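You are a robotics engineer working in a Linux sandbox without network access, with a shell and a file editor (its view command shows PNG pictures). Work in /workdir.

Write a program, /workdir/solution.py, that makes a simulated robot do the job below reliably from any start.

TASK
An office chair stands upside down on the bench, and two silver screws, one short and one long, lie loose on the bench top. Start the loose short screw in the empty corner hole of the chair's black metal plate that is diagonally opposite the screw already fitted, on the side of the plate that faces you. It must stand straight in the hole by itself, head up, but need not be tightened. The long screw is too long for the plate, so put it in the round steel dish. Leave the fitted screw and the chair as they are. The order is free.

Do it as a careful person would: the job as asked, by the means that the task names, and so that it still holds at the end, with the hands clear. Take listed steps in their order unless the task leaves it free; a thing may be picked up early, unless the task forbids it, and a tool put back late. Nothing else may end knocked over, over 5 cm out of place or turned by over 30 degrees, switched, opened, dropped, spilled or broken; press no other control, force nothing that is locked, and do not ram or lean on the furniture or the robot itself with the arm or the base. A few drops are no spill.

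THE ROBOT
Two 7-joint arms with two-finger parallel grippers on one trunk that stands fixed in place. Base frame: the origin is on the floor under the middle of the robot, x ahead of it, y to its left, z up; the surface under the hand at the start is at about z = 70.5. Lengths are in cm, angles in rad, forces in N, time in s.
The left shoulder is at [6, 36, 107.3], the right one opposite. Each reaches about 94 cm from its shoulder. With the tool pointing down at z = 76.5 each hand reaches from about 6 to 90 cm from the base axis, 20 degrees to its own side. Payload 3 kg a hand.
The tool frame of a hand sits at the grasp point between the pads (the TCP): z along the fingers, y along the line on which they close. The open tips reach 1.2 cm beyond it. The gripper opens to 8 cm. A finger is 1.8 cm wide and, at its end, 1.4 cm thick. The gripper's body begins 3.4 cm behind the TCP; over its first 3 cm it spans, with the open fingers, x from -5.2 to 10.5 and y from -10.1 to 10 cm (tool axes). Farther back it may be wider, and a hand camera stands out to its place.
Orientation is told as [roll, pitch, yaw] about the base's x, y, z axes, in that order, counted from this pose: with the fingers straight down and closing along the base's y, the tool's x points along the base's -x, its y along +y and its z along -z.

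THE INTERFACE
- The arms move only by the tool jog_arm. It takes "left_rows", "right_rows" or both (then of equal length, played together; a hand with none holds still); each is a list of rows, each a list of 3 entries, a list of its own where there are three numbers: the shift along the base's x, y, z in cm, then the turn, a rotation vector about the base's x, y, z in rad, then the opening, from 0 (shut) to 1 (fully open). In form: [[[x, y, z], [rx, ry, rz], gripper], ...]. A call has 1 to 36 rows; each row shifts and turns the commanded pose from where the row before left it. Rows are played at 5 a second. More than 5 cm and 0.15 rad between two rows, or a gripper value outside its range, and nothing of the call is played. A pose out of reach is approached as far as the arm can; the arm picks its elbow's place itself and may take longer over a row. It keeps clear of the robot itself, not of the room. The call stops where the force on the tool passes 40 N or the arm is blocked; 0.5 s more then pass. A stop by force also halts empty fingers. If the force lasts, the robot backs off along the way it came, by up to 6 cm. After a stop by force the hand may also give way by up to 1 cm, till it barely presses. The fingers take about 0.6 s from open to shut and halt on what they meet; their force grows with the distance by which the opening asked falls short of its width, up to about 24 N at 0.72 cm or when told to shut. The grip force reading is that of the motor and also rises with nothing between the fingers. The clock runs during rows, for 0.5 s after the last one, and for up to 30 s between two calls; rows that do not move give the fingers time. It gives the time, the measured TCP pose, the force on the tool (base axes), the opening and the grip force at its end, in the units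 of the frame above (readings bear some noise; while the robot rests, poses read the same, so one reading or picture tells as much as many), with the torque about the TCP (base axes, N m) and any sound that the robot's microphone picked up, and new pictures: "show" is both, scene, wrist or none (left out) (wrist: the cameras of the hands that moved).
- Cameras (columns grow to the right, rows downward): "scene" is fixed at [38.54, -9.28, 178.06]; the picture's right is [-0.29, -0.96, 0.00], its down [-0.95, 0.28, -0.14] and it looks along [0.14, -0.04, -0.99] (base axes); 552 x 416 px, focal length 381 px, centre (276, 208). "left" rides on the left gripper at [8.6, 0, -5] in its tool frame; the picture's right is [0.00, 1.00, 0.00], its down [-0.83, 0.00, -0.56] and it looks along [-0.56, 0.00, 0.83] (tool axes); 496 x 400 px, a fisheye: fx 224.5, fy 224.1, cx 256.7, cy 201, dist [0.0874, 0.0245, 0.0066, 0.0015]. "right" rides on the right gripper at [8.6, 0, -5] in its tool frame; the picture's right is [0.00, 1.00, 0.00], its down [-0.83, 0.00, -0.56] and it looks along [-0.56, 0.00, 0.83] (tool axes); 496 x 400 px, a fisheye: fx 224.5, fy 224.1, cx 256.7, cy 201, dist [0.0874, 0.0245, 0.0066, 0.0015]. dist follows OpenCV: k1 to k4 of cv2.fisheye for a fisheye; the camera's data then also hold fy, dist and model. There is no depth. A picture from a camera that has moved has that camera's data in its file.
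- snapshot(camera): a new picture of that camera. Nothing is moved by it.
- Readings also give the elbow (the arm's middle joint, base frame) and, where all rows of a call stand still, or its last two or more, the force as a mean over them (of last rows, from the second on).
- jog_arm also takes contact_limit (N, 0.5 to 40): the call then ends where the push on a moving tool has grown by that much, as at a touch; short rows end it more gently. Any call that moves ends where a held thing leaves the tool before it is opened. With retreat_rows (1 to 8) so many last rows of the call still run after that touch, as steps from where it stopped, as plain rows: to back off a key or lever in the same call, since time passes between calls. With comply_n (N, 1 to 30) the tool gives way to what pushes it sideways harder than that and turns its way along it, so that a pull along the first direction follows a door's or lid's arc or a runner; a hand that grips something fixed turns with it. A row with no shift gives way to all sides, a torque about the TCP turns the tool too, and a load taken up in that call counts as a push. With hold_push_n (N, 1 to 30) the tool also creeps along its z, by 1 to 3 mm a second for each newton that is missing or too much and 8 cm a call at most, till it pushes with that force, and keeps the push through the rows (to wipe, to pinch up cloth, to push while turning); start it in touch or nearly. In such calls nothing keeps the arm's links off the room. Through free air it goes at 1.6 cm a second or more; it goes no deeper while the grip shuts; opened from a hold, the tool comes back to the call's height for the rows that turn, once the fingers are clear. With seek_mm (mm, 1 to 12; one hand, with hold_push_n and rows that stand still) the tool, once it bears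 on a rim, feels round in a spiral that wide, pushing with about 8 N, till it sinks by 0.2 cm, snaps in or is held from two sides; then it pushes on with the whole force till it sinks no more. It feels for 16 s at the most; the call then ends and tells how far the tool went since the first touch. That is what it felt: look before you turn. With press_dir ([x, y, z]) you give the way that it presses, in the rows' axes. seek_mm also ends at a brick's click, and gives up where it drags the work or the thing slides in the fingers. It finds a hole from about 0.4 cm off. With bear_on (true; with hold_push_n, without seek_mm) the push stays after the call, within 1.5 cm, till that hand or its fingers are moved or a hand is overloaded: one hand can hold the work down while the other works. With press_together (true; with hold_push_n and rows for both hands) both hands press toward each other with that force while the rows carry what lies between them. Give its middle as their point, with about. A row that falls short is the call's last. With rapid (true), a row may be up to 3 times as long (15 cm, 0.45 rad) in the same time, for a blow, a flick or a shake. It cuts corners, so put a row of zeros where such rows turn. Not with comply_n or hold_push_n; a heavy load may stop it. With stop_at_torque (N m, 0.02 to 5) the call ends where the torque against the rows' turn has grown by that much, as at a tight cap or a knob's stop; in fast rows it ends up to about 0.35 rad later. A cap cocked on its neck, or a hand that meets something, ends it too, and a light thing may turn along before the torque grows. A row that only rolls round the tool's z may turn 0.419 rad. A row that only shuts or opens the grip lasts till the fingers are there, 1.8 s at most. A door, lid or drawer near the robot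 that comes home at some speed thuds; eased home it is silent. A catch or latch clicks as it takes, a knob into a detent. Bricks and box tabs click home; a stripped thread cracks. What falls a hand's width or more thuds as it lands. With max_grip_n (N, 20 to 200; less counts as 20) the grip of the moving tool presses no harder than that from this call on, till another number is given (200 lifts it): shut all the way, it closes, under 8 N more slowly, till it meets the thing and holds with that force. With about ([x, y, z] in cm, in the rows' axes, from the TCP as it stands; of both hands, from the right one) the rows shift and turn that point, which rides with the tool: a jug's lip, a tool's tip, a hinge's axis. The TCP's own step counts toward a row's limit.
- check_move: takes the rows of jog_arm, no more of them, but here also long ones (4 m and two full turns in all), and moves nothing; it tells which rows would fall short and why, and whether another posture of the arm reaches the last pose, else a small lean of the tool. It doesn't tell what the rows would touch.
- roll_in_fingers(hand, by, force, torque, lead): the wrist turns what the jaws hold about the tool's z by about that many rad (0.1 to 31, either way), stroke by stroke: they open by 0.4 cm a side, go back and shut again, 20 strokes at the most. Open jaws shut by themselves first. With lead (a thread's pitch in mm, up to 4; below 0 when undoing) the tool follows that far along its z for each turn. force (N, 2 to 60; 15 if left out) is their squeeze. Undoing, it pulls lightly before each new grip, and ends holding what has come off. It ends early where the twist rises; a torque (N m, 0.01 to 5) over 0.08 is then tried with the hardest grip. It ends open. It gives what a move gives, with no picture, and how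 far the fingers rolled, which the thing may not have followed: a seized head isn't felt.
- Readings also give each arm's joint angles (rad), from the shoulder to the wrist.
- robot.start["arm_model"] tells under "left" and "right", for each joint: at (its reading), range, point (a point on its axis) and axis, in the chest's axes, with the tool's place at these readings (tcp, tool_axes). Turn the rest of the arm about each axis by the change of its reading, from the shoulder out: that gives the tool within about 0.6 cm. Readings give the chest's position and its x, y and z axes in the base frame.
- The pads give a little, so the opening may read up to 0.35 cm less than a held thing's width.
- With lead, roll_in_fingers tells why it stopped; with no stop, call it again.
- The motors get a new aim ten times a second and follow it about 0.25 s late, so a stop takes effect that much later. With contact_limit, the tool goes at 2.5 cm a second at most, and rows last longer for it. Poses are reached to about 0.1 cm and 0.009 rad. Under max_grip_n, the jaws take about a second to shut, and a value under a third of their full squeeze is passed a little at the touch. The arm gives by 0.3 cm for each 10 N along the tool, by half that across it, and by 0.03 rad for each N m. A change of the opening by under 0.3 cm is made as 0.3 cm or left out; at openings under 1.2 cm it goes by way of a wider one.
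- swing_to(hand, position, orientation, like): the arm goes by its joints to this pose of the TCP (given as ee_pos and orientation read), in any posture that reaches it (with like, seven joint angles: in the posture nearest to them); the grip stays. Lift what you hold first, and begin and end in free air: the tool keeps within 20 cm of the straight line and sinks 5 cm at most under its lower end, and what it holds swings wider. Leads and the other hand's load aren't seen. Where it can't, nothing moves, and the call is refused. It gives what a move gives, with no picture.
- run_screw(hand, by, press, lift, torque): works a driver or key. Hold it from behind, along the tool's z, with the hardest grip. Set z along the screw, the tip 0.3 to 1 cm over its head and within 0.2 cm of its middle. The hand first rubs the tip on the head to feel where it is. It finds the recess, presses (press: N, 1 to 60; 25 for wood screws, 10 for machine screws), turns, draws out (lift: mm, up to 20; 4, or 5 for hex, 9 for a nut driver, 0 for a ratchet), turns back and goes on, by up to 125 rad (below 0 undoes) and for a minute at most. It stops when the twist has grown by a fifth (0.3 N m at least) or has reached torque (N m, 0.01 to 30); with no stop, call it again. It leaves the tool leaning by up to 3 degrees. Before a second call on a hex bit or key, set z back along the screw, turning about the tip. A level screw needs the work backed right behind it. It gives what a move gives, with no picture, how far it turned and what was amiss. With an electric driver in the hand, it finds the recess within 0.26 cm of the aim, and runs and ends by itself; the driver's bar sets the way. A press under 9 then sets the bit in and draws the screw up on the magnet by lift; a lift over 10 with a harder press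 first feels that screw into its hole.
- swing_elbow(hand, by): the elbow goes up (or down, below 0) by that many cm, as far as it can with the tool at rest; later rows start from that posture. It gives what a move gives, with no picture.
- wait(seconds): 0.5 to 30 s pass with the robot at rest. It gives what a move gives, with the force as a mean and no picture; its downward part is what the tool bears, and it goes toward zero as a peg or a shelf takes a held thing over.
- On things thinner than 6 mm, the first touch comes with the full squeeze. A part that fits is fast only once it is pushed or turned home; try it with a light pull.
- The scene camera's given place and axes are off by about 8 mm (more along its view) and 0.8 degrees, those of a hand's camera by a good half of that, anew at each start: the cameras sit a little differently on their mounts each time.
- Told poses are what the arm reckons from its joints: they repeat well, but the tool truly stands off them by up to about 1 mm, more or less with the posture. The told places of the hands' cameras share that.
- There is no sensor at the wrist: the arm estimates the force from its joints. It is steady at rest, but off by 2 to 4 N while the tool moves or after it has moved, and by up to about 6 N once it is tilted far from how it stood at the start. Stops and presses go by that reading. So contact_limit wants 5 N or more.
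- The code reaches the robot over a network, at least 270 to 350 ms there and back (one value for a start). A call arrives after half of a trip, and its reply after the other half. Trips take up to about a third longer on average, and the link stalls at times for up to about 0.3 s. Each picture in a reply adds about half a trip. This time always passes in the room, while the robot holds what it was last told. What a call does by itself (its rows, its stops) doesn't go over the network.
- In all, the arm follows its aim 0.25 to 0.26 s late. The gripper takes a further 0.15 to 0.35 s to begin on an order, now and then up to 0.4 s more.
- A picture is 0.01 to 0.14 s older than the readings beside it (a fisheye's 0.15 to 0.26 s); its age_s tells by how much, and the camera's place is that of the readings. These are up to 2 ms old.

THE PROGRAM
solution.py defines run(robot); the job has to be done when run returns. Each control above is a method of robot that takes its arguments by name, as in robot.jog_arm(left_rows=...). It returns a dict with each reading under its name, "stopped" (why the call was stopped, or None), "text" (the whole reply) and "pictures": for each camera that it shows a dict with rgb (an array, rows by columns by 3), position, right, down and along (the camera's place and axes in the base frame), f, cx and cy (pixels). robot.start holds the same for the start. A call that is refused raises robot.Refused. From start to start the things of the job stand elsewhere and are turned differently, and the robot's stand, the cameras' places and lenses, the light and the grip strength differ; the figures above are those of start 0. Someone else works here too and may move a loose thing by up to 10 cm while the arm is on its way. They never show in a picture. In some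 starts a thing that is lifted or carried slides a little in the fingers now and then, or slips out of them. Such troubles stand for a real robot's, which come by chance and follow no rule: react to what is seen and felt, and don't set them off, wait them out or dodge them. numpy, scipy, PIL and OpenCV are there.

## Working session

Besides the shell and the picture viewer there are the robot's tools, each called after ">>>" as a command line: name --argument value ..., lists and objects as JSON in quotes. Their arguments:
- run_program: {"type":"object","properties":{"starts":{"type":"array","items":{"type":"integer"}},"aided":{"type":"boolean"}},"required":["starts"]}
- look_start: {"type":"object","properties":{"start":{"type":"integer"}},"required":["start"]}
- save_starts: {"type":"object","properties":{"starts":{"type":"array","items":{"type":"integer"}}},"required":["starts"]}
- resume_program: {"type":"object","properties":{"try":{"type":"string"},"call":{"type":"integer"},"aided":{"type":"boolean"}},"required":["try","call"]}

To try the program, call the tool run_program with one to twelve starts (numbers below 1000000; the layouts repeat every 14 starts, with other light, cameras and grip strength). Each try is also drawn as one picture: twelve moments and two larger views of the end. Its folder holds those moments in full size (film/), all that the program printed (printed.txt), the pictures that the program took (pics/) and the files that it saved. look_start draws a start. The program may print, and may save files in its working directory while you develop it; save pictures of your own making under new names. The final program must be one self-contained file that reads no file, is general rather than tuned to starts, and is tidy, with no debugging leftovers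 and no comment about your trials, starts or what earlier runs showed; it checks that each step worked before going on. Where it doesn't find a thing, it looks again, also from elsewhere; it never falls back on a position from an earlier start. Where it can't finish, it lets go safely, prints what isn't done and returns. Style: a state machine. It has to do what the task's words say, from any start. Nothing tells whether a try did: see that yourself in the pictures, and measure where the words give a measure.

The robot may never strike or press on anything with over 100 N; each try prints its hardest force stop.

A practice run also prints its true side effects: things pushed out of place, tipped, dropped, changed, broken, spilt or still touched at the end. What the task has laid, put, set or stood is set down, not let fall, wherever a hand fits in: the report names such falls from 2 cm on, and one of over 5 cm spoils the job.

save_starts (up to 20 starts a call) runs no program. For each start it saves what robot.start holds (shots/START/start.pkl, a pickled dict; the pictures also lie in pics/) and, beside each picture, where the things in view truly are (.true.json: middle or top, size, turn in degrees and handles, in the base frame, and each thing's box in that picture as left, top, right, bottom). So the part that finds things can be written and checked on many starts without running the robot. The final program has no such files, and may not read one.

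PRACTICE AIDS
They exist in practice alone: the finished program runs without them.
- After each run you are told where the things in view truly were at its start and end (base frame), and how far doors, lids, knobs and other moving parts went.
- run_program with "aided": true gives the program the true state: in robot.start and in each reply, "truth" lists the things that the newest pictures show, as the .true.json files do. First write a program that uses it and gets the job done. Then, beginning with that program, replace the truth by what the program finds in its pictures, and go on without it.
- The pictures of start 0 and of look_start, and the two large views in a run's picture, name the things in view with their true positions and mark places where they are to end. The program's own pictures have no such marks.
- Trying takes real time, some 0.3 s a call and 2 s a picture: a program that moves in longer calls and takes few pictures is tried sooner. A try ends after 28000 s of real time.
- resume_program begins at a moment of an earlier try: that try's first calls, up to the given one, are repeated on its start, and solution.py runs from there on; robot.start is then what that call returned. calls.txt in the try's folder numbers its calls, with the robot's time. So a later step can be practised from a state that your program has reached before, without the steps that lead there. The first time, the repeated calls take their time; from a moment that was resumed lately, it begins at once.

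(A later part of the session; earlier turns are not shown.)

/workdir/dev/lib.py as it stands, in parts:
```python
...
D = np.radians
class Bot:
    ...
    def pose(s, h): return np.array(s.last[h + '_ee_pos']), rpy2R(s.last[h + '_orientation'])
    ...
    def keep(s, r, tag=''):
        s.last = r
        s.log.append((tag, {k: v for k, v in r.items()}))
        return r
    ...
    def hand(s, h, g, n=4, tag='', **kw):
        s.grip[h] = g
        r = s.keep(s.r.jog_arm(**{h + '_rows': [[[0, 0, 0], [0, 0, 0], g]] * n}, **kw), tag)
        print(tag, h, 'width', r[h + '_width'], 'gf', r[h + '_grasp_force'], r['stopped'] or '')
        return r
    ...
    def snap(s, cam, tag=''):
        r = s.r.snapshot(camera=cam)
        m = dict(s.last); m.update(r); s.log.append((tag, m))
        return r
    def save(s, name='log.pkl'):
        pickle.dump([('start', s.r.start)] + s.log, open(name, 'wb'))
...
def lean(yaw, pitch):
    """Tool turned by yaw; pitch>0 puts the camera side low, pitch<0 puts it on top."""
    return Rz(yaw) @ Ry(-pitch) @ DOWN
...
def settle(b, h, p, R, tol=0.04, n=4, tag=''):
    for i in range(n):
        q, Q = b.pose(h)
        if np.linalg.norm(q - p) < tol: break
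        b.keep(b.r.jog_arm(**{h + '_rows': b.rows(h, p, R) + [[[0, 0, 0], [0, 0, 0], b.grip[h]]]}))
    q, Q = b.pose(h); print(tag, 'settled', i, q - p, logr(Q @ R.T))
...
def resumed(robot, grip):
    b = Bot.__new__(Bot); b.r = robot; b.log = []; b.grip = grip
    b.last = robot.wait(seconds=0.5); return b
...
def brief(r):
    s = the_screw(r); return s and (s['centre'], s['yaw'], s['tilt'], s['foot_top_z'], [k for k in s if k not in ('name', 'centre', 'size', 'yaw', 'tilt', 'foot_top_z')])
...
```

```bash
cd /workdir; ls; ls dev runs; cat dev/lib.py; cat dev/mont.py
```

```text
dev
pics
runs
shots
solution.py
start0
dev:
exp1.py
exp10.py
exp11.py
exp12.py
exp13.py
exp14.py
exp2.py
exp3.py
exp4.py
exp5.py
exp6.py
exp7.py
exp8.py
exp9.py
ik1.py
lib.py
mont.py

runs:
002_start0
003_start0
004_start0
005_start0
006_start0
007_start0
008_start0
009_start0
010_start0
011_start0
012_start0
013_start2
014_start2
015_start2
016_start2
import numpy as np, cv2, pickle, time
from scipy.spatial.transform import Rotation as Rot
np.set_printoptions(precision=3, suppress=True, linewidth=160)
DOWN = np.diag([-1., 1., -1.])
def unit(v):
    v = np.asarray(v, float); return v / np.linalg.norm(v)
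def rotv(v): return Rot.from_rotvec(np.asarray(v, float)).as_matrix()
def logr(R): return Rot.from_matrix(R).as_rotvec()
def rpy2R(o): return Rot.from_euler('xyz', o).as_matrix() @ DOWN
def R2rpy(R): return Rot.from_matrix(R @ DOWN).as_euler('xyz')
def Rz(a): return rotv([0, 0, a])
def Ry(a): return rotv([0, a, 0])
def Rx(a): return rotv([a, 0, 0])
def frame_zx(z, x):
    z = unit(z); x = unit(np.asarray(x, float) - z * (z @ x)); return np.column_stack([x, np.cross(z, x), z])
D = np.radians
class Bot:
    def __init__(s, robot):
        s.r = robot; s.last = robot.start; s.grip = {h: robot.start[h + '_width'] / 8 for h in ('left', 'right')}; s.log = []
        for h in s.grip: s.grip[h] = min(1, max(0, s.grip[h]))
    def pose(s, h): return np.array(s.last[h + '_ee_pos']), rpy2R(s.last[h + '_orientation'])
    def rows(s, h, p, R, step=4.5, turn=0.14, n=None, g=None):
        p0, R0 = s.pose(h)
        d = np.asarray(p, float) - p0; w = logr(R @ R0.T) if R is not None else np.zeros(3)
        n = n or max(1, int(np.ceil(max(np.linalg.norm(d) / step, np.linalg.norm(w) / turn))))
        if g is not None: s.grip[h] = g
        return [[list(d / n), list(w / n), s.grip[h]]] * n
    def keep(s, r, tag=''):
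        s.last = r
        s.log.append((tag, {k: v for k, v in r.items()}))
        return r
    def go(s, h, p, R=None, g=None, step=4.5, turn=0.14, still=0, tag='', **kw):
        rows = s.rows(h, p, R, step, turn, g=g) + [[[0, 0, 0], [0, 0, 0], s.grip[h]]] * still
        while rows:
            k2 = dict(kw)
            if len(rows) > 36: k2.pop('show', None)
            r = s.keep(s.r.jog_arm(**{h + '_rows': rows[:36]}, **k2), tag); rows = rows[36:]
            if r['stopped']: break
        q, Q = s.pose(h)
        print(tag, h, 'at', q, 'err', np.round(q - p, 2), 'rerr', np.round(np.linalg.norm(logr(Q @ R.T)), 3) if R is not None else '', 'F', r[h + '_wrist_force'], 'w', r[h + '_width'], 'q', r[h + '_joint angles'], r['stopped'] or '')
        return r
    def hand(s, h, g, n=4, tag='', **kw):
        s.grip[h] = g
        r = s.keep(s.r.jog_arm(**{h + '_rows': [[[0, 0, 0], [0, 0, 0], g]] * n}, **kw), tag)
        print(tag, h, 'width', r[h + '_width'], 'gf', r[h + '_grasp_force'], r['stopped'] or '')
        return r
    def swing(s, h, p, R, like=None, tag=''):
        kw = {'like': list(map(float, like))} if like is not None else {}
        r = s.keep(s.r.swing_to(hand=h, position=list(map(float, p)), orientation=list(map(float, R2rpy(R))), **kw), tag)
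        print(tag, 'swing', h, r[h + '_ee_pos'], r[h + '_joint angles'], r['stopped'] or '')
        return r
    def snap(s, cam, tag=''):
        r = s.r.snapshot(camera=cam)
        m = dict(s.last); m.update(r); s.log.append((tag, m))
        return r
    def save(s, name='log.pkl'):
        pickle.dump([('start', s.r.start)] + s.log, open(name, 'wb'))
def truth(r):
    t = r.get('truth')
    if isinstance(t, dict) and 'things' in t: t = t['things']
    return {x['name']: x for x in t} if t else {}
def lean(yaw, pitch):
    """Tool turned by yaw; pitch>0 puts the camera side low, pitch<0 puts it on top."""
    return Rz(yaw) @ Ry(-pitch) @ DOWN
class Cam:
    def __init__(s, pic):
        s.pos = np.array(pic['position'], float)
        R = np.column_stack([pic['right'], pic['down'], pic['along']]).astype(float)
        u, _, v = np.linalg.svd(R); s.R = u @ v
        s.f = np.array([pic['f'], pic.get('fy', pic['f'])]); s.c = np.array([pic['cx'], pic['cy']])
        s.k = np.array(pic['dist']) if pic.get('model') == 'fisheye' else None
        s.rgb = pic.get('rgb')
    def bend(s, t):
        t2 = t * t; k = s.k
        return t * (1 + t2 * (k[0] + t2 * (k[1] + t2 * (k[2] + t2 * k[3]))))
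    def proj(s, P):
        q = (np.asarray(P, float) - s.pos) @ s.R
        if s.k is None: return q[..., :2] / q[..., 2:] * s.f + s.c
        r = np.maximum(np.linalg.norm(q[..., :2], axis=-1, keepdims=True), 1e-9)
        return q[..., :2] / r * s.bend(np.arctan2(r, q[..., 2:])) * s.f + s.c
    def ray(s, uv):
        m = (np.asarray(uv, float) - s.c) / s.f
        if s.k is None: d = np.concatenate([m, np.ones_like(m[..., :1])], -1)
        else:
            r = np.maximum(np.linalg.norm(m, axis=-1, keepdims=True), 1e-9)
            T = np.linspace(0, 1.6, 800); t = np.interp(r, s.bend(T), T)
            d = np.concatenate([m / r * np.sin(t), np.cos(t)], -1)
        d = d @ s.R.T
        return d / np.linalg.norm(d, axis=-1, keepdims=True)
    def on_z(s, uv, z):
        d = s.ray(uv); return s.pos + d * ((z - s.pos[2]) / d[..., 2:])
class Arm:
    def __init__(s, start, h):
        m = start['arm_model'][h]; o = np.array(start['chest position']); A = np.array(start['chest axes']).T
        s.at = np.array(m['at']); s.lo, s.hi = np.array(m['range']).T
        s.pt = np.array(m['point']) @ A.T + o; s.ax = np.array([unit(A @ a) for a in m['axis']])
        s.tcp = A @ m['tcp'] + o; u, _, v = np.linalg.svd(A @ np.array(m['tool_axes']).T); s.R = u @ v
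    def fk(s, q):
        R = np.eye(3); t = np.zeros(3); P = []; A = []
        for i in range(7):
            p = R @ s.pt[i] + t; a = R @ s.ax[i]; P.append(p); A.append(a)
            Q = cv2.Rodrigues(a * (q[i] - s.at[i]))[0]; R = Q @ R; t = Q @ (t - p) + p
        return R @ s.tcp + t, R @ s.R, np.array(P), np.array(A)
    def ik(s, p, R, q, margin=0.05, n=60):
        q = np.clip(np.array(q, float), s.lo + margin, s.hi - margin)
        for _ in range(n):
            t, Q, P, A = s.fk(q)
            e = np.r_[(p - t) / 30, cv2.Rodrigues(R @ Q.T)[0].ravel()]
            if np.linalg.norm(e) < 1e-3: return q
            J = np.vstack([np.cross(A, t - P).T / 30, A.T])
            dq = J.T @ np.linalg.solve(J @ J.T + 0.002 * np.eye(6), e)
            q = np.clip(q + dq * min(1, 0.4 / np.abs(dq).max()), s.lo + margin, s.hi - margin)
        return None
def tru(r, tag=''):
    t = r.get('truth'); t = t['things'] if isinstance(t, dict) else t
    for x in t or []:
        if x['name'] == 'short screw' and x['centre'][0] < 92: print('   TRUTH', tag, x)
def settle(b, h, p, R, tol=0.04, n=4, tag=''):
    for i in range(n):
        q, Q = b.pose(h)
        if np.linalg.norm(q - p) < tol: break
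        b.keep(b.r.jog_arm(**{h + '_rows': b.rows(h, p, R) + [[[0, 0, 0], [0, 0, 0], b.grip[h]]]}))
    q, Q = b.pose(h); print(tag, 'settled', i, q - p, logr(Q @ R.T))
def the_screw(r):
    t = r.get('truth'); t = t['things'] if isinstance(t, dict) else t
    for x in t or []:
        if x['name'] == 'short screw' and x['centre'][0] < 92 and x['centre'][1] < 20: return x
def resumed(robot, grip):
    b = Bot.__new__(Bot); b.r = robot; b.log = []; b.grip = grip
    b.last = robot.wait(seconds=0.5); return b
def vernier(b, p, R, n=10, seed=0):
    from scipy.optimize import least_squares
    rng = np.random.default_rng(seed); obs = []
    for i in range(n):
        a = 2 * np.pi * i / n; w = np.array([np.cos(a), np.sin(a), 0]) * rng.uniform(0.12, 0.2)
        r = b.keep(b.r.jog_arm(right_rows=b.rows('right', p + rng.uniform(-.3, .3, 3), rotv(w) @ R) + [[[0, 0, 0], [0, 0, 0], b.grip['right']]], show='wrist'), 'vernier')
        s = the_screw(r)
        if s: obs.append((*b.pose('right'), np.array(s['centre']), s['tilt']))
    C = np.array([Q.T @ (c - q) for q, Q, c, t in obs]); c = C.mean(0)
    ax = lambda v: rotv([v[0], v[1], 0]) @ [0, 0, -1]
    f = least_squares(lambda v: [np.degrees(np.arccos(-(Q @ R.T @ ax(v))[2])) - t for q, Q, _, t in obs], [0, 0])
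    s = R.T @ ax(f.x)
    print('vernier centre', c, C.std(0), 'axis', s, 'theta', np.degrees(np.arctan2(-s[0], s[2])), 'side', np.degrees(np.arcsin(s[1])), 'res', f.fun)
    return c, s
def upright(R, s):
    v = R @ s; w = np.cross(v, [0, 0, -1]); return rotv(w / max(np.linalg.norm(w), 1e-9) * np.arcsin(np.linalg.norm(w))) @ R
def brief(r):
    s = the_screw(r); return s and (s['centre'], s['yaw'], s['tilt'], s['foot_top_z'], [k for k in s if k not in ('name', 'centre', 'size', 'yaw', 'tilt', 'foot_top_z')])
def turn_about(b, pivot_tool, ang, dz=0, step=0.06, **kw):
    p, R = b.pose('right'); n = max(1, int(np.ceil(abs(ang) / step)))
    rows = [[[0, 0, dz / n], [0, 0, ang / n], b.grip['right']]] * n + [[[0, 0, 0], [0, 0, 0], b.grip['right']]]
    r = b.keep(b.r.jog_arm(right_rows=rows, about=list(R @ pivot_tool), **kw), 'turn')
    p, R = b.pose('right')
    print('TURN', round(np.degrees(ang)), 'az', round(np.degrees(np.arctan2(R[1, 2], R[0, 2])), 1), 'pivot', p + R @ pivot_tool, 'F', r['right_wrist_force'], r['right_ft_torque'], 'q', r['right_joint angles'], brief(r) if r.get('pictures') else '', r['stopped'], r.get('sound'))
    return r
def aided_insert(b, T, az=20, nv=8):
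    S = np.array(T['short screw']['centre']); H = np.array(T['near right plate hole']['top'])
    b.go('left', [40, 40, 92], DOWN, tag='L')
    b.go('right', [48, -20, 84], DOWN, tag='R', g=0.4)
    yaw = D(-31); head = S - 0.95 * np.array([np.cos(yaw), np.sin(yaw), 0]); head[2] = 71.15
    R = lean(yaw, D(30)); g = np.array([0.3, 0, 0.92]); p = head - R @ g
    b.go('right', S + [-3, -3, 7], lean(yaw, 0), tag='R')
    b.go('right', p + [0, 0, 3], R, tag='R')
    b.go('right', p, R, tag='R', step=1, still=1); settle(b, 'right', p, R)
    b.hand('right', 0, 6)
    b.go('right', p + [0, 0, 4], R, tag='lift', step=1)
    b.go('right', [46, -18, 84], lean(0, 0), tag='R')
    b.go('right', [46, -18, 84], lean(D(90), 0), tag='R')
    b.go('right', [46, -18, 84], lean(D(180), D(-20)), tag='R')
    R = lean(D(180 + az), D(-49))
    b.go('right', H + [-22, -6, 8], R, tag='R')
    b.go('right', H + [-2.5, -1, 6.5], R, tag='R')
    c, s = vernier(b, H + [-2.5, -1, 6.5], R, nv)
    R = upright(R, s); tip = c + 1.3 * s
    H = H + [0.03, 0.02, 0.5]; p = H - R @ tip
    for off in ([0, 0], [.07, 0], [-.07, 0], [0, .07], [0, -.07], [.07, .07], [-.07, .07], [.07, -.07], [-.07, -.07]):
        q = p + [off[0], off[1], 0]
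        b.go('right', q + [0, 0, 0.6], R, still=1); settle(b, 'right', q + [0, 0, 0.45], R)
        r = b.go('right', q - [0, 0, 0.6], R, still=2, step=0.1, contact_limit=5, show='wrist')
        t, Q = b.pose('right'); e = t + Q @ tip - H; print('PECK', off, 'tip', e, brief(r))
        if e[2] < -0.3: return c, s, t + Q @ tip
import sys, numpy as np, cv2
from PIL import Image
def mont(items, out, cols=2, scale=2, gamma=1.0, rot=False):
    ims=[]
    for it in items:
        f,box=(it,None) if not isinstance(it,tuple) else it
        a=np.array(Image.open(f).convert('RGB')) if isinstance(f,str) else f
        if box: 
            a=np.array(Image.fromarray(a).crop(tuple(int(v) for v in box)))
        a=cv2.resize(a,None,fx=scale,fy=scale,interpolation=cv2.INTER_CUBIC)
        if rot: a=a[::-1,::-1]
        ims.append(((a/255.)**gamma*255).astype('uint8'))
    H=max(a.shape[0] for a in ims);W=max(a.shape[1] for a in ims)
    rows=(len(ims)+cols-1)//cols
    M=np.zeros((rows*H,cols*W,3),'uint8')
    for i,a in enumerate(ims): M[i//cols*H:i//cols*H+a.shape[0],i%cols*W:i%cols*W+a.shape[1]]=a
    Image.fromarray(M).save(out)
```

```bash
cd /workdir; for f in dev/exp*.py; do echo "=== $f"; wc -l $f; done; ls -t dev | head -5; tail -60 solution.py
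```

```text
=== dev/exp1.py
21 dev/exp1.py
=== dev/exp10.py
16 dev/exp10.py
=== dev/exp11.py
14 dev/exp11.py
=== dev/exp12.py
13 dev/exp12.py
=== dev/exp13.py
15 dev/exp13.py
=== dev/exp14.py
13 dev/exp14.py
=== dev/exp2.py
18 dev/exp2.py
=== dev/exp3.py
13 dev/exp3.py
=== dev/exp4.py
14 dev/exp4.py
=== dev/exp5.py
28 dev/exp5.py
=== dev/exp6.py
16 dev/exp6.py
=== dev/exp7.py
15 dev/exp7.py
=== dev/exp8.py
8 dev/exp8.py
=== dev/exp9.py
13 dev/exp9.py
exp14.py
exp13.py
exp12.py
lib.py
exp11.py
        a = 2 * np.pi * i / n; w = np.array([np.cos(a), np.sin(a), 0]) * rng.uniform(0.12, 0.2)
        r = b.keep(b.r.jog_arm(right_rows=b.rows('right', p + rng.uniform(-.3, .3, 3), rotv(w) @ R) + [[[0, 0, 0], [0, 0, 0], b.grip['right']]], show='wrist'), 'vernier')
        s = the_screw(r)
        if s: obs.append((*b.pose('right'), np.array(s['centre']), s['tilt']))
    C = np.array([Q.T @ (c - q) for q, Q, c, t in obs]); c = C.mean(0)
    ax = lambda v: rotv([v[0], v[1], 0]) @ [0, 0, -1]
    f = least_squares(lambda v: [np.degrees(np.arccos(-(Q @ R.T @ ax(v))[2])) - t for q, Q, _, t in obs], [0, 0])
    s = R.T @ ax(f.x)
    print('vernier centre', c, C.std(0), 'axis', s, 'theta', np.degrees(np.arctan2(-s[0], s[2])), 'side', np.degrees(np.arcsin(s[1])), 'res', f.fun)
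    return c, s
def upright(R, s):
    v = R @ s; w = np.cross(v, [0, 0, -1]); return rotv(w / max(np.linalg.norm(w), 1e-9) * np.arcsin(np.linalg.norm(w))) @ R
def brief(r):
    s = the_screw(r); return s and (s['centre'], s['yaw'], s['tilt'], s['foot_top_z'], [k for k in s if k not in ('name', 'centre', 'size', 'yaw', 'tilt', 'foot_top_z')])
def turn_about(b, pivot_tool, ang, dz=0, step=0.06, **kw):
    p, R = b.pose('right'); n = max(1, int(np.ceil(abs(ang) / step)))
    rows = [[[0, 0, dz / n], [0, 0, ang / n], b.grip['right']]] * n + [[[0, 0, 0], [0, 0, 0], b.grip['right']]]
    r = b.keep(b.r.jog_arm(right_rows=rows, about=list(R @ pivot_tool), **kw), 'turn')
    p, R = b.pose('right')
    print('TURN', round(np.degrees(ang)), 'az', round(np.degrees(np.arctan2(R[1, 2], R[0, 2])), 1), 'pivot', p + R @ pivot_tool, 'F', r['right_wrist_force'], r['right_ft_torque'], 'q', r['right_joint angles'], brief(r) if r.get('pictures') else '', r['stopped'], r.get('sound'))
    return r
def aided_insert(b, T, az=20, nv=8):
    S = np.array(T['short screw']['centre']); H = np.array(T['near right plate hole']['top'])
    b.go('left', [40, 40, 92], DOWN, tag='L')
    b.go('right', [48, -20, 84], DOWN, tag='R', g=0.4)
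    yaw = D(-31); head = S - 0.95 * np.array([np.cos(yaw), np.sin(yaw), 0]); head[2] = 71.15
    R = lean(yaw, D(30)); g = np.array([0.3, 0, 0.92]); p = head - R @ g
    b.go('right', S + [-3, -3, 7], lean(yaw, 0), tag='R')
    b.go('right', p + [0, 0, 3], R, tag='R')
    b.go('right', p, R, tag='R', step=1, still=1); settle(b, 'right', p, R)
    b.hand('right', 0, 6)
    b.go('right', p + [0, 0, 4], R, tag='lift', step=1)
    b.go('right', [46, -18, 84], lean(0, 0), tag='R')
    b.go('right', [46, -18, 84], lean(D(90), 0), tag='R')
    b.go('right', [46, -18, 84], lean(D(180), D(-20)), tag='R')
    R = lean(D(180 + az), D(-49))
    b.go('right', H + [-22, -6, 8], R, tag='R')
    b.go('right', H + [-2.5, -1, 6.5], R, tag='R')
    c, s = vernier(b, H + [-2.5, -1, 6.5], R, nv)
    R = upright(R, s); tip = c + 1.3 * s
    H = H + [0.03, 0.02, 0.5]; p = H - R @ tip
    for off in ([0, 0], [.07, 0], [-.07, 0], [0, .07], [0, -.07], [.07, .07], [-.07, .07], [.07, -.07], [-.07, -.07]):
        q = p + [off[0], off[1], 0]
        b.go('right', q + [0, 0, 0.6], R, still=1); settle(b, 'right', q + [0, 0, 0.45], R)
        r = b.go('right', q - [0, 0, 0.6], R, still=2, step=0.1, contact_limit=5, show='wrist')
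        t, Q = b.pose('right'); e = t + Q @ tip - H; print('PECK', off, 'tip', e, brief(r))
        if e[2] < -0.3: return c, s, t + Q @ tip
def run(robot):
    b = resumed(robot, {'left': 1, 'right': 0.35})
    H = np.array([80.5, -8.83, 78.0]); g = np.array([0, 0, 0.6])
    try:
        for k in range(8):
            R = lean(D(24 + 45), 0); p = H + [0, 0, 2.85]
            b.go('right', p, R, contact_limit=10); settle(b, 'right', p, R)
            print('shut', brief(b.hand('right', 0, 5, show='wrist')), b.last['right_wrist_force'])
            turn_about(b, g, D(-0.1), hold_push_n=6)
            r = turn_about(b, g, D(-90), step=0.14, show='wrist', hold_push_n=6)
            print('open', brief(b.hand('right', 0.3, 5, show='wrist')))
    finally:
        b.save()
```

```bash
cd /workdir; ls runs/016_start2 runs/015_start2; cat runs/016_start2/printed.txt | cut -c1-260 | head -50; cat dev/exp13.py; cat runs/015_start2/calls.txt | cut -c1-160 | tail -22
```

```text
runs/015_start2:
calls.txt
film
film.png
log.pkl
pics
printed.txt
solution.py

runs/016_start2:
calls.txt
film
film.png
log.pkl
pics
printed.txt
solution.py
 right at [80.42 -8.82 80.78] err [-0.08  0.01 -0.07] rerr 0.005 F [0.8, 0.4, 0.9] w 2.85 q [0.321, 1.197, 0.059, 0.834, -0.061, 1.115, -0.836] 
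 settled 3 [ 0.04 -0.01  0.  ] [-0.001  0.003 -0.002]
 right width 1.14 gf 27.3 
shut ([80.5, -8.8, 79.3], -179.0, 1, [78.0, 80.6], []) [0.3, -0.5, -0.1]
TURN 0 az 68.9 pivot [80.552 -8.826 80.2  ] F [-2.9, -2.0, 6.4] [0.12, 0.17, -0.05] q [0.318, 1.196, 0.061, 0.84, -0.058, 1.103, -0.836]  None None
TURN -90 az -4.9 pivot [80.554 -8.93  80.17 ] F [-4.4, -3.3, 5.6] [0.06, 0.05, 0.09] q [0.424, 1.197, -0.154, 0.845, 0.157, 1.103, 0.66] ([80.5, -8.9, 79.3], 90.0, 1, [78.0, 80.6], []) None None
 right width 2.43 gf 0.1 
open ([80.4, -8.9, 79.3], 90.0, 0, [78.0, 80.6], [])
 right at [80.46 -8.69 80.55] err [-0.04  0.14 -0.3 ] rerr 0.006 F [-0.1, 1.5, 0.0] w 2.43 q [0.318, 1.204, 0.073, 0.831, -0.084, 1.108, -0.82] 
 settled 3 [0.07 0.01 0.02] [-0.     0.004  0.004]
 right width 1.15 gf 27.1 
shut ([80.5, -8.9, 79.3], 91.0, 1, [78.0, 80.6], []) [-2.2, 0.7, 0.5]
TURN 0 az 0.0 pivot [80.59 -8.8  80.24] F [-5.1, -0.5, 6.7] [0.02, -0.07, 0.0] q [0.314, 1.21, 0.077, 0.812, -0.08, 1.122, -0.833]  None None
TURN -90 az -21.1 pivot [80.643 -8.991 80.14 ] F [1.0, -2.1, 4.4] [-0.09, 0.09, -0.01] q [0.414, 1.203, -0.136, 0.833, 0.138, 1.108, 0.672] ([80.4, -8.9, 79.2], 24.0, 1, [78.0, 80.5], []) None None
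 right width 2.43 gf 0.0 
open ([80.5, -8.9, 79.2], 25.0, 0, [78.0, 80.5], [])
 right at [80.41 -8.72 80.45] err [-0.09  0.11 -0.4 ] rerr 0.009 F [0.0, 0.5, 0.3] w 2.43 q [0.307, 1.206, 0.093, 0.827, -0.101, 1.114, -0.826] 
 settled 2 [-0.02 -0.01  0.02] [0.001 0.003 0.002]
 right width 1.17 gf 26.8 
shut ([80.5, -8.9, 79.2], 25.0, 0, [78.0, 80.5], []) [-1.2, 0.8, -0.1]
TURN 0 az 159.1 pivot [80.519 -8.87  80.29 ] F [-4.9, -0.6, 6.2] [-0.03, -0.06, 0.1] q [0.304, 1.203, 0.094, 0.824, -0.096, 1.121, -0.826]  None None
TURN -90 az 0.8 pivot [80.533 -8.95  80.25 ] F [-1.6, -1.7, 6.5] [-0.1, 0.0, -0.01] q [0.408, 1.194, -0.122, 0.846, 0.124, 1.103, 0.674] ([80.5, -8.9, 79.2], -66.0, 0, [77.9, 80.5], []) None None
 right width 2.37 gf 0.2 
open ([80.5, -8.9, 79.2], -66.0, 0, [77.9, 80.5], [])
 right at [80.5  -8.74 80.53] err [ 0.    0.09 -0.32] rerr 0.008 F [0.2, 0.2, 0.4] w 2.37 q [0.304, 1.215, 0.103, 0.81, -0.112, 1.126, -0.82] 
 settled 3 [ 0.04 -0.05  0.  ] [-0.007  0.003 -0.   ]
 right width 1.17 gf 27.1 
shut ([80.5, -8.9, 79.2], -66.0, 1, [77.9, 80.5], []) [-2.1, 1.4, 0.0]
TURN 0 az -111.0 pivot [80.518 -8.874 80.23 ] F [-5.1, 0.3, 6.4] [-0.16, 0.0, 0.05] q [0.302, 1.21, 0.103, 0.813, -0.112, 1.127, -0.817]  None None
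TURN -90 az -66.0 pivot [80.561 -8.962 80.21 ] F [-2.1, -2.3, 6.0] [-0.27, 0.07, -0.03] q [0.4, 1.203, -0.106, 0.829, 0.11, 1.114, 0.679] ([80.5, -8.9, 79.2], -156.0, 1, [77.9, 80.5], []) None None
 right width 2.37 gf 0.1 
open ([80.5, -8.9, 79.2], -156.0, 0, [77.9, 80.5], [])
 right at [80.5  -8.7  80.53] err [ 0.    0.13 -0.32] rerr 0.006 F [0.2, 0.8, 1.0] w 2.37 q [0.298, 1.211, 0.113, 0.819, -0.124, 1.119, -0.81] 
 settled 3 [-0.02 -0.03  0.  ] [ 0.001 -0.004 -0.003]
 right width 1.17 gf 26.5 
shut ([80.4, -8.9, 79.2], -156.0, 0, [77.9, 80.5], []) [-0.1, 1.0, 0.4]
TURN 0 az 42.2 pivot [80.482 -8.848 80.25 ] F [-2.3, 0.1, 6.4] [-0.08, 0.09, -0.07] q [0.291, 1.194, 0.117, 0.846, -0.12, 1.105, -0.812]  None None
TURN -90 az -20.9 pivot [80.522 -8.961 80.23 ] F [-2.0, 0.3, 5.4] [-0.06, -0.01, 0.05] q [0.398, 1.196, -0.101, 0.84, 0.103, 1.108, 0.679] ([80.5, -8.9, 79.2], 114.0, 0, [77.9, 80.5], []) None None
 right width 2.37 gf 0.0 
open ([80.5, -8.9, 79.2], 114.0, 0, [77.9, 80.5], [])
 right at [80.49 -8.74 80.51] err [-0.01  0.09 -0.34] rerr 0.003 F [-0.6, 1.1, 0.4] w 2.37 q [0.291, 1.208, 0.124, 0.827, -0.133, 1.112, -0.81] 
 settled 3 [ 0.02 -0.07  0.02] [-0.002  0.001 -0.003]
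 right width 1.17 gf 26.6 
shut ([80.5, -8.9, 79.2], 114.0, 1, [77.9, 80.5], []) [-2.5, 0.5, 0.2]
TURN 0 az 158.8 pivot [80.556 -8.828 80.23 ] F [-4.7, -0.5, 6.3] [-0.01, -0.01, 0.02] q [0.29, 1.215, 0.127, 0.805, -0.127, 1.133, -0.812]  None None
TURN -90 az 47.3 pivot [80.612 -8.998 80.2  ] F [-2.9, -1.6, 6.3] [0.03, 0.04, 0.1] q [0.389, 1.199, -0.087, 0.836, 0.094, 1.107, 0.679] ([80.5, -8.9, 79.1], 24.0, 1, [77.8, 80.5], []) None None
 right width 2.37 gf 0.1 
open ([80.5, -8.9, 79.1], 24.0, 0, [77.9, 80.4], [])
 right at [80.39 -8.72 80.44] err [-0.11  0.11 -0.41] rerr 0.0 F [0.1, 0.8, 0.0] w 2.37 q [0.286, 1.206, 0.134, 0.834, -0.141, 1.108, -0.808] 
 settled 3 [-0.01 -0.02  0.03] [ 0.     0.    -0.003]
def run(robot):
    b = resumed(robot, {'left': 1, 'right': 0.35})
    H = np.array([80.5, -8.83, 78.0])
    try:
        b.go('right', H + [-20, -10, 8], lean(D(200), D(-30)))
        b.swing('right', [55, -22, 88], lean(D(20), D(5)), like=[0.3, 0.3, 0, 2.3, 0, 0.5, 0])
        b.go('right', H + [-8, -3, 5], lean(D(20), D(15)), contact_limit=10, tag='UP')
        b.go('right', H + [0, 0, 4.2], lean(D(20), D(15)), contact_limit=10, tag='UP')
        b.go('right', H + [0, 0, 2.9], lean(D(20), D(15)), contact_limit=10, tag='UP')
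        for t in (10, 6, 3, 0):
            r = b.go('right', H + [0, 0, 2.9], lean(D(20), D(t)), contact_limit=8, still=1, tag='UP %d' % t)
            if r['stopped']: break
        print(brief(b.snap('right'))); b.snap('scene')
    finally:
        b.save()
23 42.1 s jog_arm
24 43.6 s jog_arm
25 45.0 s jog_arm
26 46.2 s jog_arm
27 47.4 s jog_arm
28 48.6 s jog_arm
29 49.8 s jog_arm
30 53.0 s jog_arm
31 55.6 s jog_arm
32 57.1 s jog_arm
33 58.4 s wait
34 60.5 s jog_arm
35 64.8 s swing_to
36 73.9 s jog_arm
37 78.1 s jog_arm
38 79.5 s jog_arm
39 80.7 s jog_arm
40 81.9 s jog_arm
41 83.1 s jog_arm
42 84.3 s jog_arm
43 84.6 s snapshot
44 85.1 s snapshot
```

View /workdir/start0/pics/000_scene.png

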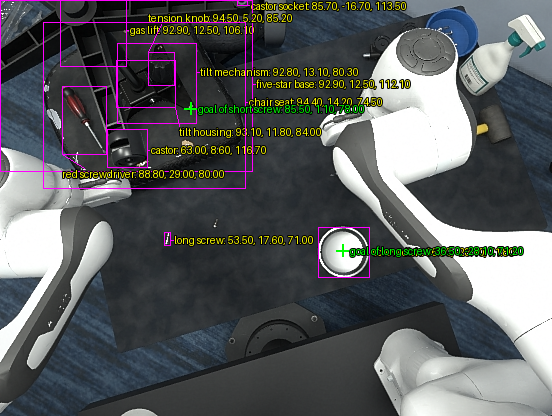

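```bash
cd /workdir; cat >> dev/lib.py <<'EOF'
def quiet(f, *a, **k):
    import io, contextlib
    with contextlib.redirect_stdout(io.StringIO()): return f(*a, **k)
def still(b, n=2, **kw):
    return b.keep(b.r.jog_arm(right_rows=[[[0, 0, 0], [0, 0, 0], b.grip['right']]] * n, **kw))
def pull_test(b, up=0.25):
    p, R = b.pose('right'); f0 = np.array(still(b, 3)['right_wrist_force'])
    g = b.grip['right']
    r = b.keep(b.r.jog_arm(right_rows=[[[0, 0, up / 3], [0, 0, 0], g]] * 3 + [[[0, 0, 0], [0, 0, 0], g]] * 3, show='wrist'))
    q, _ = b.pose('right'); f1 = np.array(r['right_wrist_force'])
    print('PULL dz %.2f' % (q[2] - p[2]), 'F', f0, '->', f1, brief(r))
    b.keep(b.r.jog_arm(right_rows=[[[0, 0, -up / 3], [0, 0, 0], g]] * 3 + [[[0, 0, 0], [0, 0, 0], g]]))
    return f1[2] - f0[2]
EOF
cat > dev/exp15.py <<'EOF'
def run(robot):
    b = resumed(robot, {'left': 1, 'right': 0.35})
    H = np.array([80.5, -8.83, 78.0]); g = np.array([0, 0, 0.6])
    try:
        R = lean(D(24 + 45), 0); p = H + [0, 0, 2.85]
        quiet(b.go, 'right', p, R, contact_limit=10); settle(b, 'right', p, R)
        print('shut', brief(b.hand('right', 0, 5, show='wrist')), b.last['right_wrist_force'])
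        pull_test(b)
        for a in (0.1, 10, 20, 30, 45, 60, 90):
            quiet(turn_about, b, g, D(-0.1), hold_push_n=6)
            r = quiet(turn_about, b, g, D(-a), step=0.14, hold_push_n=6)
            print('stroke', a, r['right_wrist_force'], r['right_ee_pos'], r.get('sound'))
            if pull_test(b) < -4: break
            quiet(turn_about, b, g, D(a), step=0.14)
        print(r['text'])
    finally:
        b.save()
EOF
cat dev/lib.py dev/exp15.py > solution.py
```

```text
(no output)
```

>>> resume_program --try "runs/015_start2" --call 44 --aided true

```text
start 2: the program ran to its end; ended at 174 s after 52 calls; force stops 0; side effects: screw short is still touched; picture: runs/017_start2/film.png
truly, at the start (base frame, cm): short screw middle [48.9, -6.4, 71.0], turned -90.0 degrees; near right plate hole top [80.4, -8.9, 78.0], turned -90.0 degrees; long screw middle [48.5, 7.6, 71.0], turned -90.0 degrees; screw dish middle [35.4, -20.5, 71.8], turned 140.0 degrees; castor middle [58.0, -1.4, 116.7], turned -90.0 degrees; stubby screwdriver middle [52.7, -45.9, 72.1], turned 87.0 degrees; gas lift middle [87.9, 2.5, 106.1], slid to -0.0 (shut -10.0, open 0.0); five-star base middle [87.9, 2.5, 112.1], turned to -0.0 degrees (shut 0.0, open 360.0)
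truly, at the end (base frame, cm): short screw middle [80.5, -8.8, 79.3], turned 178.0 degrees; near right plate hole top [80.4, -8.9, 78.0], turned -90.0 degrees; long screw middle [48.5, 7.6, 71.0], turned -90.0 degrees; screw dish middle [43.5, -23.6, 71.8], turned 141.0 degrees; tension knob middle [89.5, -4.8, 85.2], turned to 360.0 degrees (shut 0.0, open 1440.0); tilt housing middle [88.1, 1.8, 84.0], turned to -0.0 degrees (shut 0.0, open 12.0); tilt mechanism middle [87.8, 3.1, 80.3], turned -78.0 degrees; chair seat middle [89.4, 4.2, 74.5], turned -90.0 degrees; height lever middle [96.9, 7.0, 84.5], turned to -0.0 degrees (shut 0.0, open 12.0); gas lift middle [87.9, 2.5, 106.1], slid to -0.02 (shut -10.0, open 0.0); red screwdriver middle [83.8, 19.0, 80.0], turned -174.0 degrees; five-star base middle [87.9, 2.5, 112.0], turned to -0.0 degrees (shut 0.0, open 360.0); castor middle [58.0, -1.4, 116.7], turned -90.0 degrees
truly, parts that move: gas lift slides from -100 (shut) to 0 (open) mm: -0 at the start, -0.2 to -0 on the way, -0.2 at the end; five-star base turns from 0 (shut) to 360 (open) degrees: -0 at the start, -0 to -0 on the way, -0 at the end; tension knob turns from 0 (shut) to 1440 (open) degrees: 360 at the start, 360 to 360 on the way, 360 at the end; tilt housing turns from 0 (shut) to 12 (open) degrees: -0 at the start, -0 to -0 on the way, -0 at the end; height lever turns from 0 (shut) to 12 (open) degrees: -0 at the start, -0 to -0 on the way, -0 at the end
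 settled 3 [0.05 0.   0.  ] [-0.001  0.003 -0.002]
 right width 1.14 gf 27.3 
shut ([80.5, -8.8, 79.3], -179.0, 1, [78.0, 80.6], []) [0.1, -0.6, -0.2]
PULL dz 0.22 F [ 0.  -0.6 -0.2] -> [-0.5  0.  -0.1] ([80.5, -8.8, 79.5], -179.0, 1, [78.2, 80.8], [])
stroke 0.1 [-2.8, -0.1, 5.8] [80.52, -8.82, 80.82] None
PULL dz -0.03 F [-3.2 -0.2  5.9] -> [-0.4  0.1  2.5] ([80.5, -8.8, 79.3], 179.0, 1, [78.0, 80.6], [])
stroke 10 [-0.8, -0.4, 5.8] [80.58, -8.83, 80.78] None
PULL dz 0.00 F [-1.2 -0.3  5.9] -> [ 0.4 -0.5  3.3] ([80.5, -8.8, 79.3], 173.0, 1, [78.0, 80.6], [])
stroke 20 [-0.1, -0.3, 4.8] [80.58, -8.85, 80.77] None
PULL dz -0.01 F [ 0.1 -0.3  4.5] -> [1.5 0.4 1.7] ([80.5, -8.9, 79.3], 165.0, 2, [78.0, 80.6], [])
stroke 30 [0.9, -1.9, 6.4] [80.59, -8.86, 80.76] None
PULL dz -0.01 F [ 1.3 -1.7  6.3] -> [ 2.1 -1.   3.2] ([80.5, -8.9, 79.3], 154.0, 1, [78.0, 80.6], [])
stroke 45 [-0.6, -1.0, 5.8] [80.61, -8.88, 80.74] None
PULL dz -0.01 F [-0.6 -1.   5.7] -> [ 1.  -0.6  2.9] ([80.5, -8.9, 79.3], 140.0, 1, [78.0, 80.6], [])
stroke 60 [0.9, -1.5, 4.9] [80.58, -8.86, 80.7] None
PULL dz -0.02 F [ 0.7 -1.4  5. ] -> [ 0.9 -0.8  1.5] ([80.4, -8.9, 79.3], 118.0, 2, [77.9, 80.6], [])
stroke 90 [-0.6, -1.9, 6.3] [80.58, -8.94, 80.7] None
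PULL dz 0.00 F [-0.7 -2.2  6.2] -> [-0.7 -2.5  3.7] ([80.5, -8.9, 79.3], 88.0, 1, [78.0, 80.6], [])
time: 165.6
left_ee_pos: [39.99, 40.04, 91.99]
left_orientation: [0.0, 0.0, -0.002]
left_wrist_force: [0.9, -0.5, 0.6]
left_ft_torque: [-0.09, 0.25, -0.01]
left_width: 8.0
left_grasp_force: 0.0
left_joint angles: [0.131, -0.358, -0.29, 2.889, -0.176, 0.604, 0.005]
left_elbow: [2.68, 38.8, 139.69]
right_ee_pos: [80.58, -8.94, 80.7]
right_orientation: [0.003, -0.007, -0.377]
right_wrist_force: [-0.6, -1.9, 6.3]
right_ft_torque: [-0.09, -0.11, -0.1]
right_width: 1.14
right_grasp_force: 27.3
right_joint angles: [0.412, 1.196, -0.129, 0.848, 0.133, 1.096, 0.681]
right_elbow: [36.11, -23.99, 111.3]
right joints allow a turn about the tool's z of: [1.396, -4.538]
chest position: [-0.02, -0.01, 107.31]
chest axes: [[1.0, 0.0, 0.0002], [0.0, 1.0, 0.0001], [-0.0002, -0.0001, 1.0]]
```

```bash
cd /workdir; cat >> dev/lib.py <<'EOF'
def pull_test(b, up=0.2):
    p, R = b.pose('right'); g = b.grip['right']; F = []
    for i in range(8):
        r = b.keep(b.r.jog_arm(right_rows=[[[0, 0, up], [0, 0, 0], g]] + [[[0, 0, 0], [0, 0, 0], g]] * 3))
        q, _ = b.pose('right'); F.append((round(q[2] - p[2], 2), r['right_wrist_force'][2]))
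        if q[2] - p[2] > 0.17 or F[-1][1] < -6: break
    print('PULL', F, brief(b.snap('right')))
    b.keep(b.r.jog_arm(right_rows=[[[0, 0, -(q[2] - p[2]) / 3], [0, 0, 0], g]] * 3 + [[[0, 0, 0], [0, 0, 0], g]]))
    return F[-1][1]
EOF
cat > dev/exp15.py <<'EOF'
def run(robot):
    b = resumed(robot, {'left': 1, 'right': 0.35})
    H = np.array([80.5, -8.83, 78.0]); g = np.array([0, 0, 0.6])
    try:
        R = lean(D(24 + 45), 0); p = H + [0, 0, 2.85]
        quiet(b.go, 'right', p, R, contact_limit=10); settle(b, 'right', p, R)
        print('shut', brief(b.hand('right', 0, 5, show='wrist')), b.last['right_wrist_force'])
        for a in (0.1, 10, 20, 30, 45, 60, 90, 130, 180):
            quiet(turn_about, b, g, D(-0.1), hold_push_n=6)
            r = quiet(turn_about, b, g, D(-a), step=0.14, hold_push_n=6)
            print('stroke', a, r['right_wrist_force'], r['right_ee_pos'], r.get('sound'))
            if pull_test(b) < -4: break
            quiet(turn_about, b, g, D(a), step=0.14)
    finally:
        b.save()
EOF
cat dev/lib.py dev/exp15.py > solution.py
```

```text
(no output)
```

>>> resume_program --try "runs/015_start2" --call 44 --aided true

```text
start 2: the program ran to its end; ended at 185 s after 66 calls; force stops 0; side effects: screw short is still touched; picture: runs/018_start2/film.png
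truly, at the start (base frame, cm): short screw middle [48.9, -6.4, 71.0], turned -90.0 degrees; near right plate hole top [80.4, -8.9, 78.0], turned -90.0 degrees; long screw middle [48.5, 7.6, 71.0], turned -90.0 degrees; screw dish middle [35.4, -20.5, 71.8], turned 140.0 degrees; castor middle [58.0, -1.4, 116.7], turned -90.0 degrees; stubby screwdriver middle [52.7, -45.9, 72.1], turned 87.0 degrees; gas lift middle [87.9, 2.5, 106.1], slid to -0.0 (shut -10.0, open 0.0); five-star base middle [87.9, 2.5, 112.1], turned to -0.0 degrees (shut 0.0, open 360.0)
truly, at the end (base frame, cm): short screw middle [80.4, -8.9, 79.3], turned 88.0 degrees; near right plate hole top [80.4, -8.9, 78.0], turned -90.0 degrees; long screw middle [48.5, 7.6, 71.0], turned -90.0 degrees; screw dish middle [43.5, -23.6, 71.8], turned 141.0 degrees; tension knob middle [89.5, -4.8, 85.2], turned to 360.0 degrees (shut 0.0, open 1440.0); tilt housing middle [88.1, 1.8, 84.0], turned to -0.0 degrees (shut 0.0, open 12.0); tilt mechanism middle [87.8, 3.1, 80.3], turned -78.0 degrees; chair seat middle [89.4, 4.2, 74.5], turned -90.0 degrees; height lever middle [96.9, 7.0, 84.5], turned to -0.0 degrees (shut 0.0, open 12.0); gas lift middle [87.9, 2.5, 106.1], slid to -0.02 (shut -10.0, open 0.0); red screwdriver middle [83.8, 19.0, 80.0], turned -175.0 degrees; five-star base middle [87.9, 2.5, 112.0], turned to -0.0 degrees (shut 0.0, open 360.0); castor middle [58.0, -1.4, 116.7], turned -90.0 degrees
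truly, parts that move: gas lift slides from -100 (shut) to 0 (open) mm: -0 at the start, -0.2 to -0 on the way, -0.2 at the end; five-star base turns from 0 (shut) to 360 (open) degrees: -0 at the start, -0 to -0 on the way, -0 at the end; tension knob turns from 0 (shut) to 1440 (open) degrees: 360 at the start, 360 to 360 on the way, 360 at the end; tilt housing turns from 0 (shut) to 12 (open) degrees: -0 at the start, -0 to -0 on the way, -0 at the end; height lever turns from 0 (shut) to 12 (open) degrees: -0 at the start, -0 to -0 on the way, -0 at the end
 settled 3 [0.05 0.   0.  ] [-0.001  0.003 -0.002]
 right width 1.14 gf 27.3 
shut ([80.5, -8.8, 79.3], -179.0, 1, [78.0, 80.6], []) [0.1, -0.6, -0.2]
stroke 0.1 [-3.3, -1.1, 6.2] [80.53, -8.8, 80.79] None
PULL [(np.float64(-0.12), 0.4), (np.float64(0.09), -0.6), (np.float64(0.29), -1.3)] ([80.5, -8.9, 79.7], 180.0, 3, [78.3, 81.0], [])
stroke 10 [-0.6, 1.6, 4.1] [80.6, -8.75, 80.69] None
PULL [(np.float64(-0.02), 2.7), (np.float64(-0.02), 0.4), (np.float64(0.18), -0.5)] ([80.5, -8.9, 79.5], 173.0, 3, [78.2, 80.8], [])
stroke 20 [1.8, -0.1, 5.3] [80.62, -8.83, 80.66] None
PULL [(np.float64(0.0), 3.4), (np.float64(0.0), 0.7), (np.float64(0.28), -0.4)] ([80.4, -8.9, 79.5], 165.0, 1, [78.2, 80.8], [])
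stroke 30 [2.6, 0.7, 6.3] [80.64, -8.83, 80.63] None
PULL [(np.float64(0.01), 2.9), (np.float64(-0.02), 1.8), (np.float64(-0.01), -2.7), (np.float64(0.35), -0.2)] ([80.4, -8.9, 79.6], 155.0, 2, [78.3, 81.0], [])
stroke 45 [-0.1, 1.0, 4.5] [80.66, -8.9, 80.57] None
PULL [(np.float64(0.0), 3.2), (np.float64(0.01), 0.3), (np.float64(0.19), -1.7)] ([80.4, -8.9, 79.4], 136.0, 1, [78.1, 80.7], [])
stroke 60 [0.1, -2.7, 5.6] [80.68, -8.9, 80.55] None
PULL [(np.float64(0.0), 4.1), (np.float64(0.01), 1.8), (np.float64(0.08), -0.7), (np.float64(0.32), -2.2)] ([80.4, -8.8, 79.6], 119.0, 2, [78.3, 80.9], [])
stroke 90 [-2.5, -2.9, 6.8] [80.57, -8.91, 80.49] None
PULL [(np.float64(0.0), 4.1), (np.float64(0.0), 2.4), (np.float64(0.0), -0.6), (np.float64(0.01), -3.8), (np.float64(0.01), -6.9)] ([80.4, -8.9, 79.3], 88.0, 1, [78.0, 80.6], [])
```

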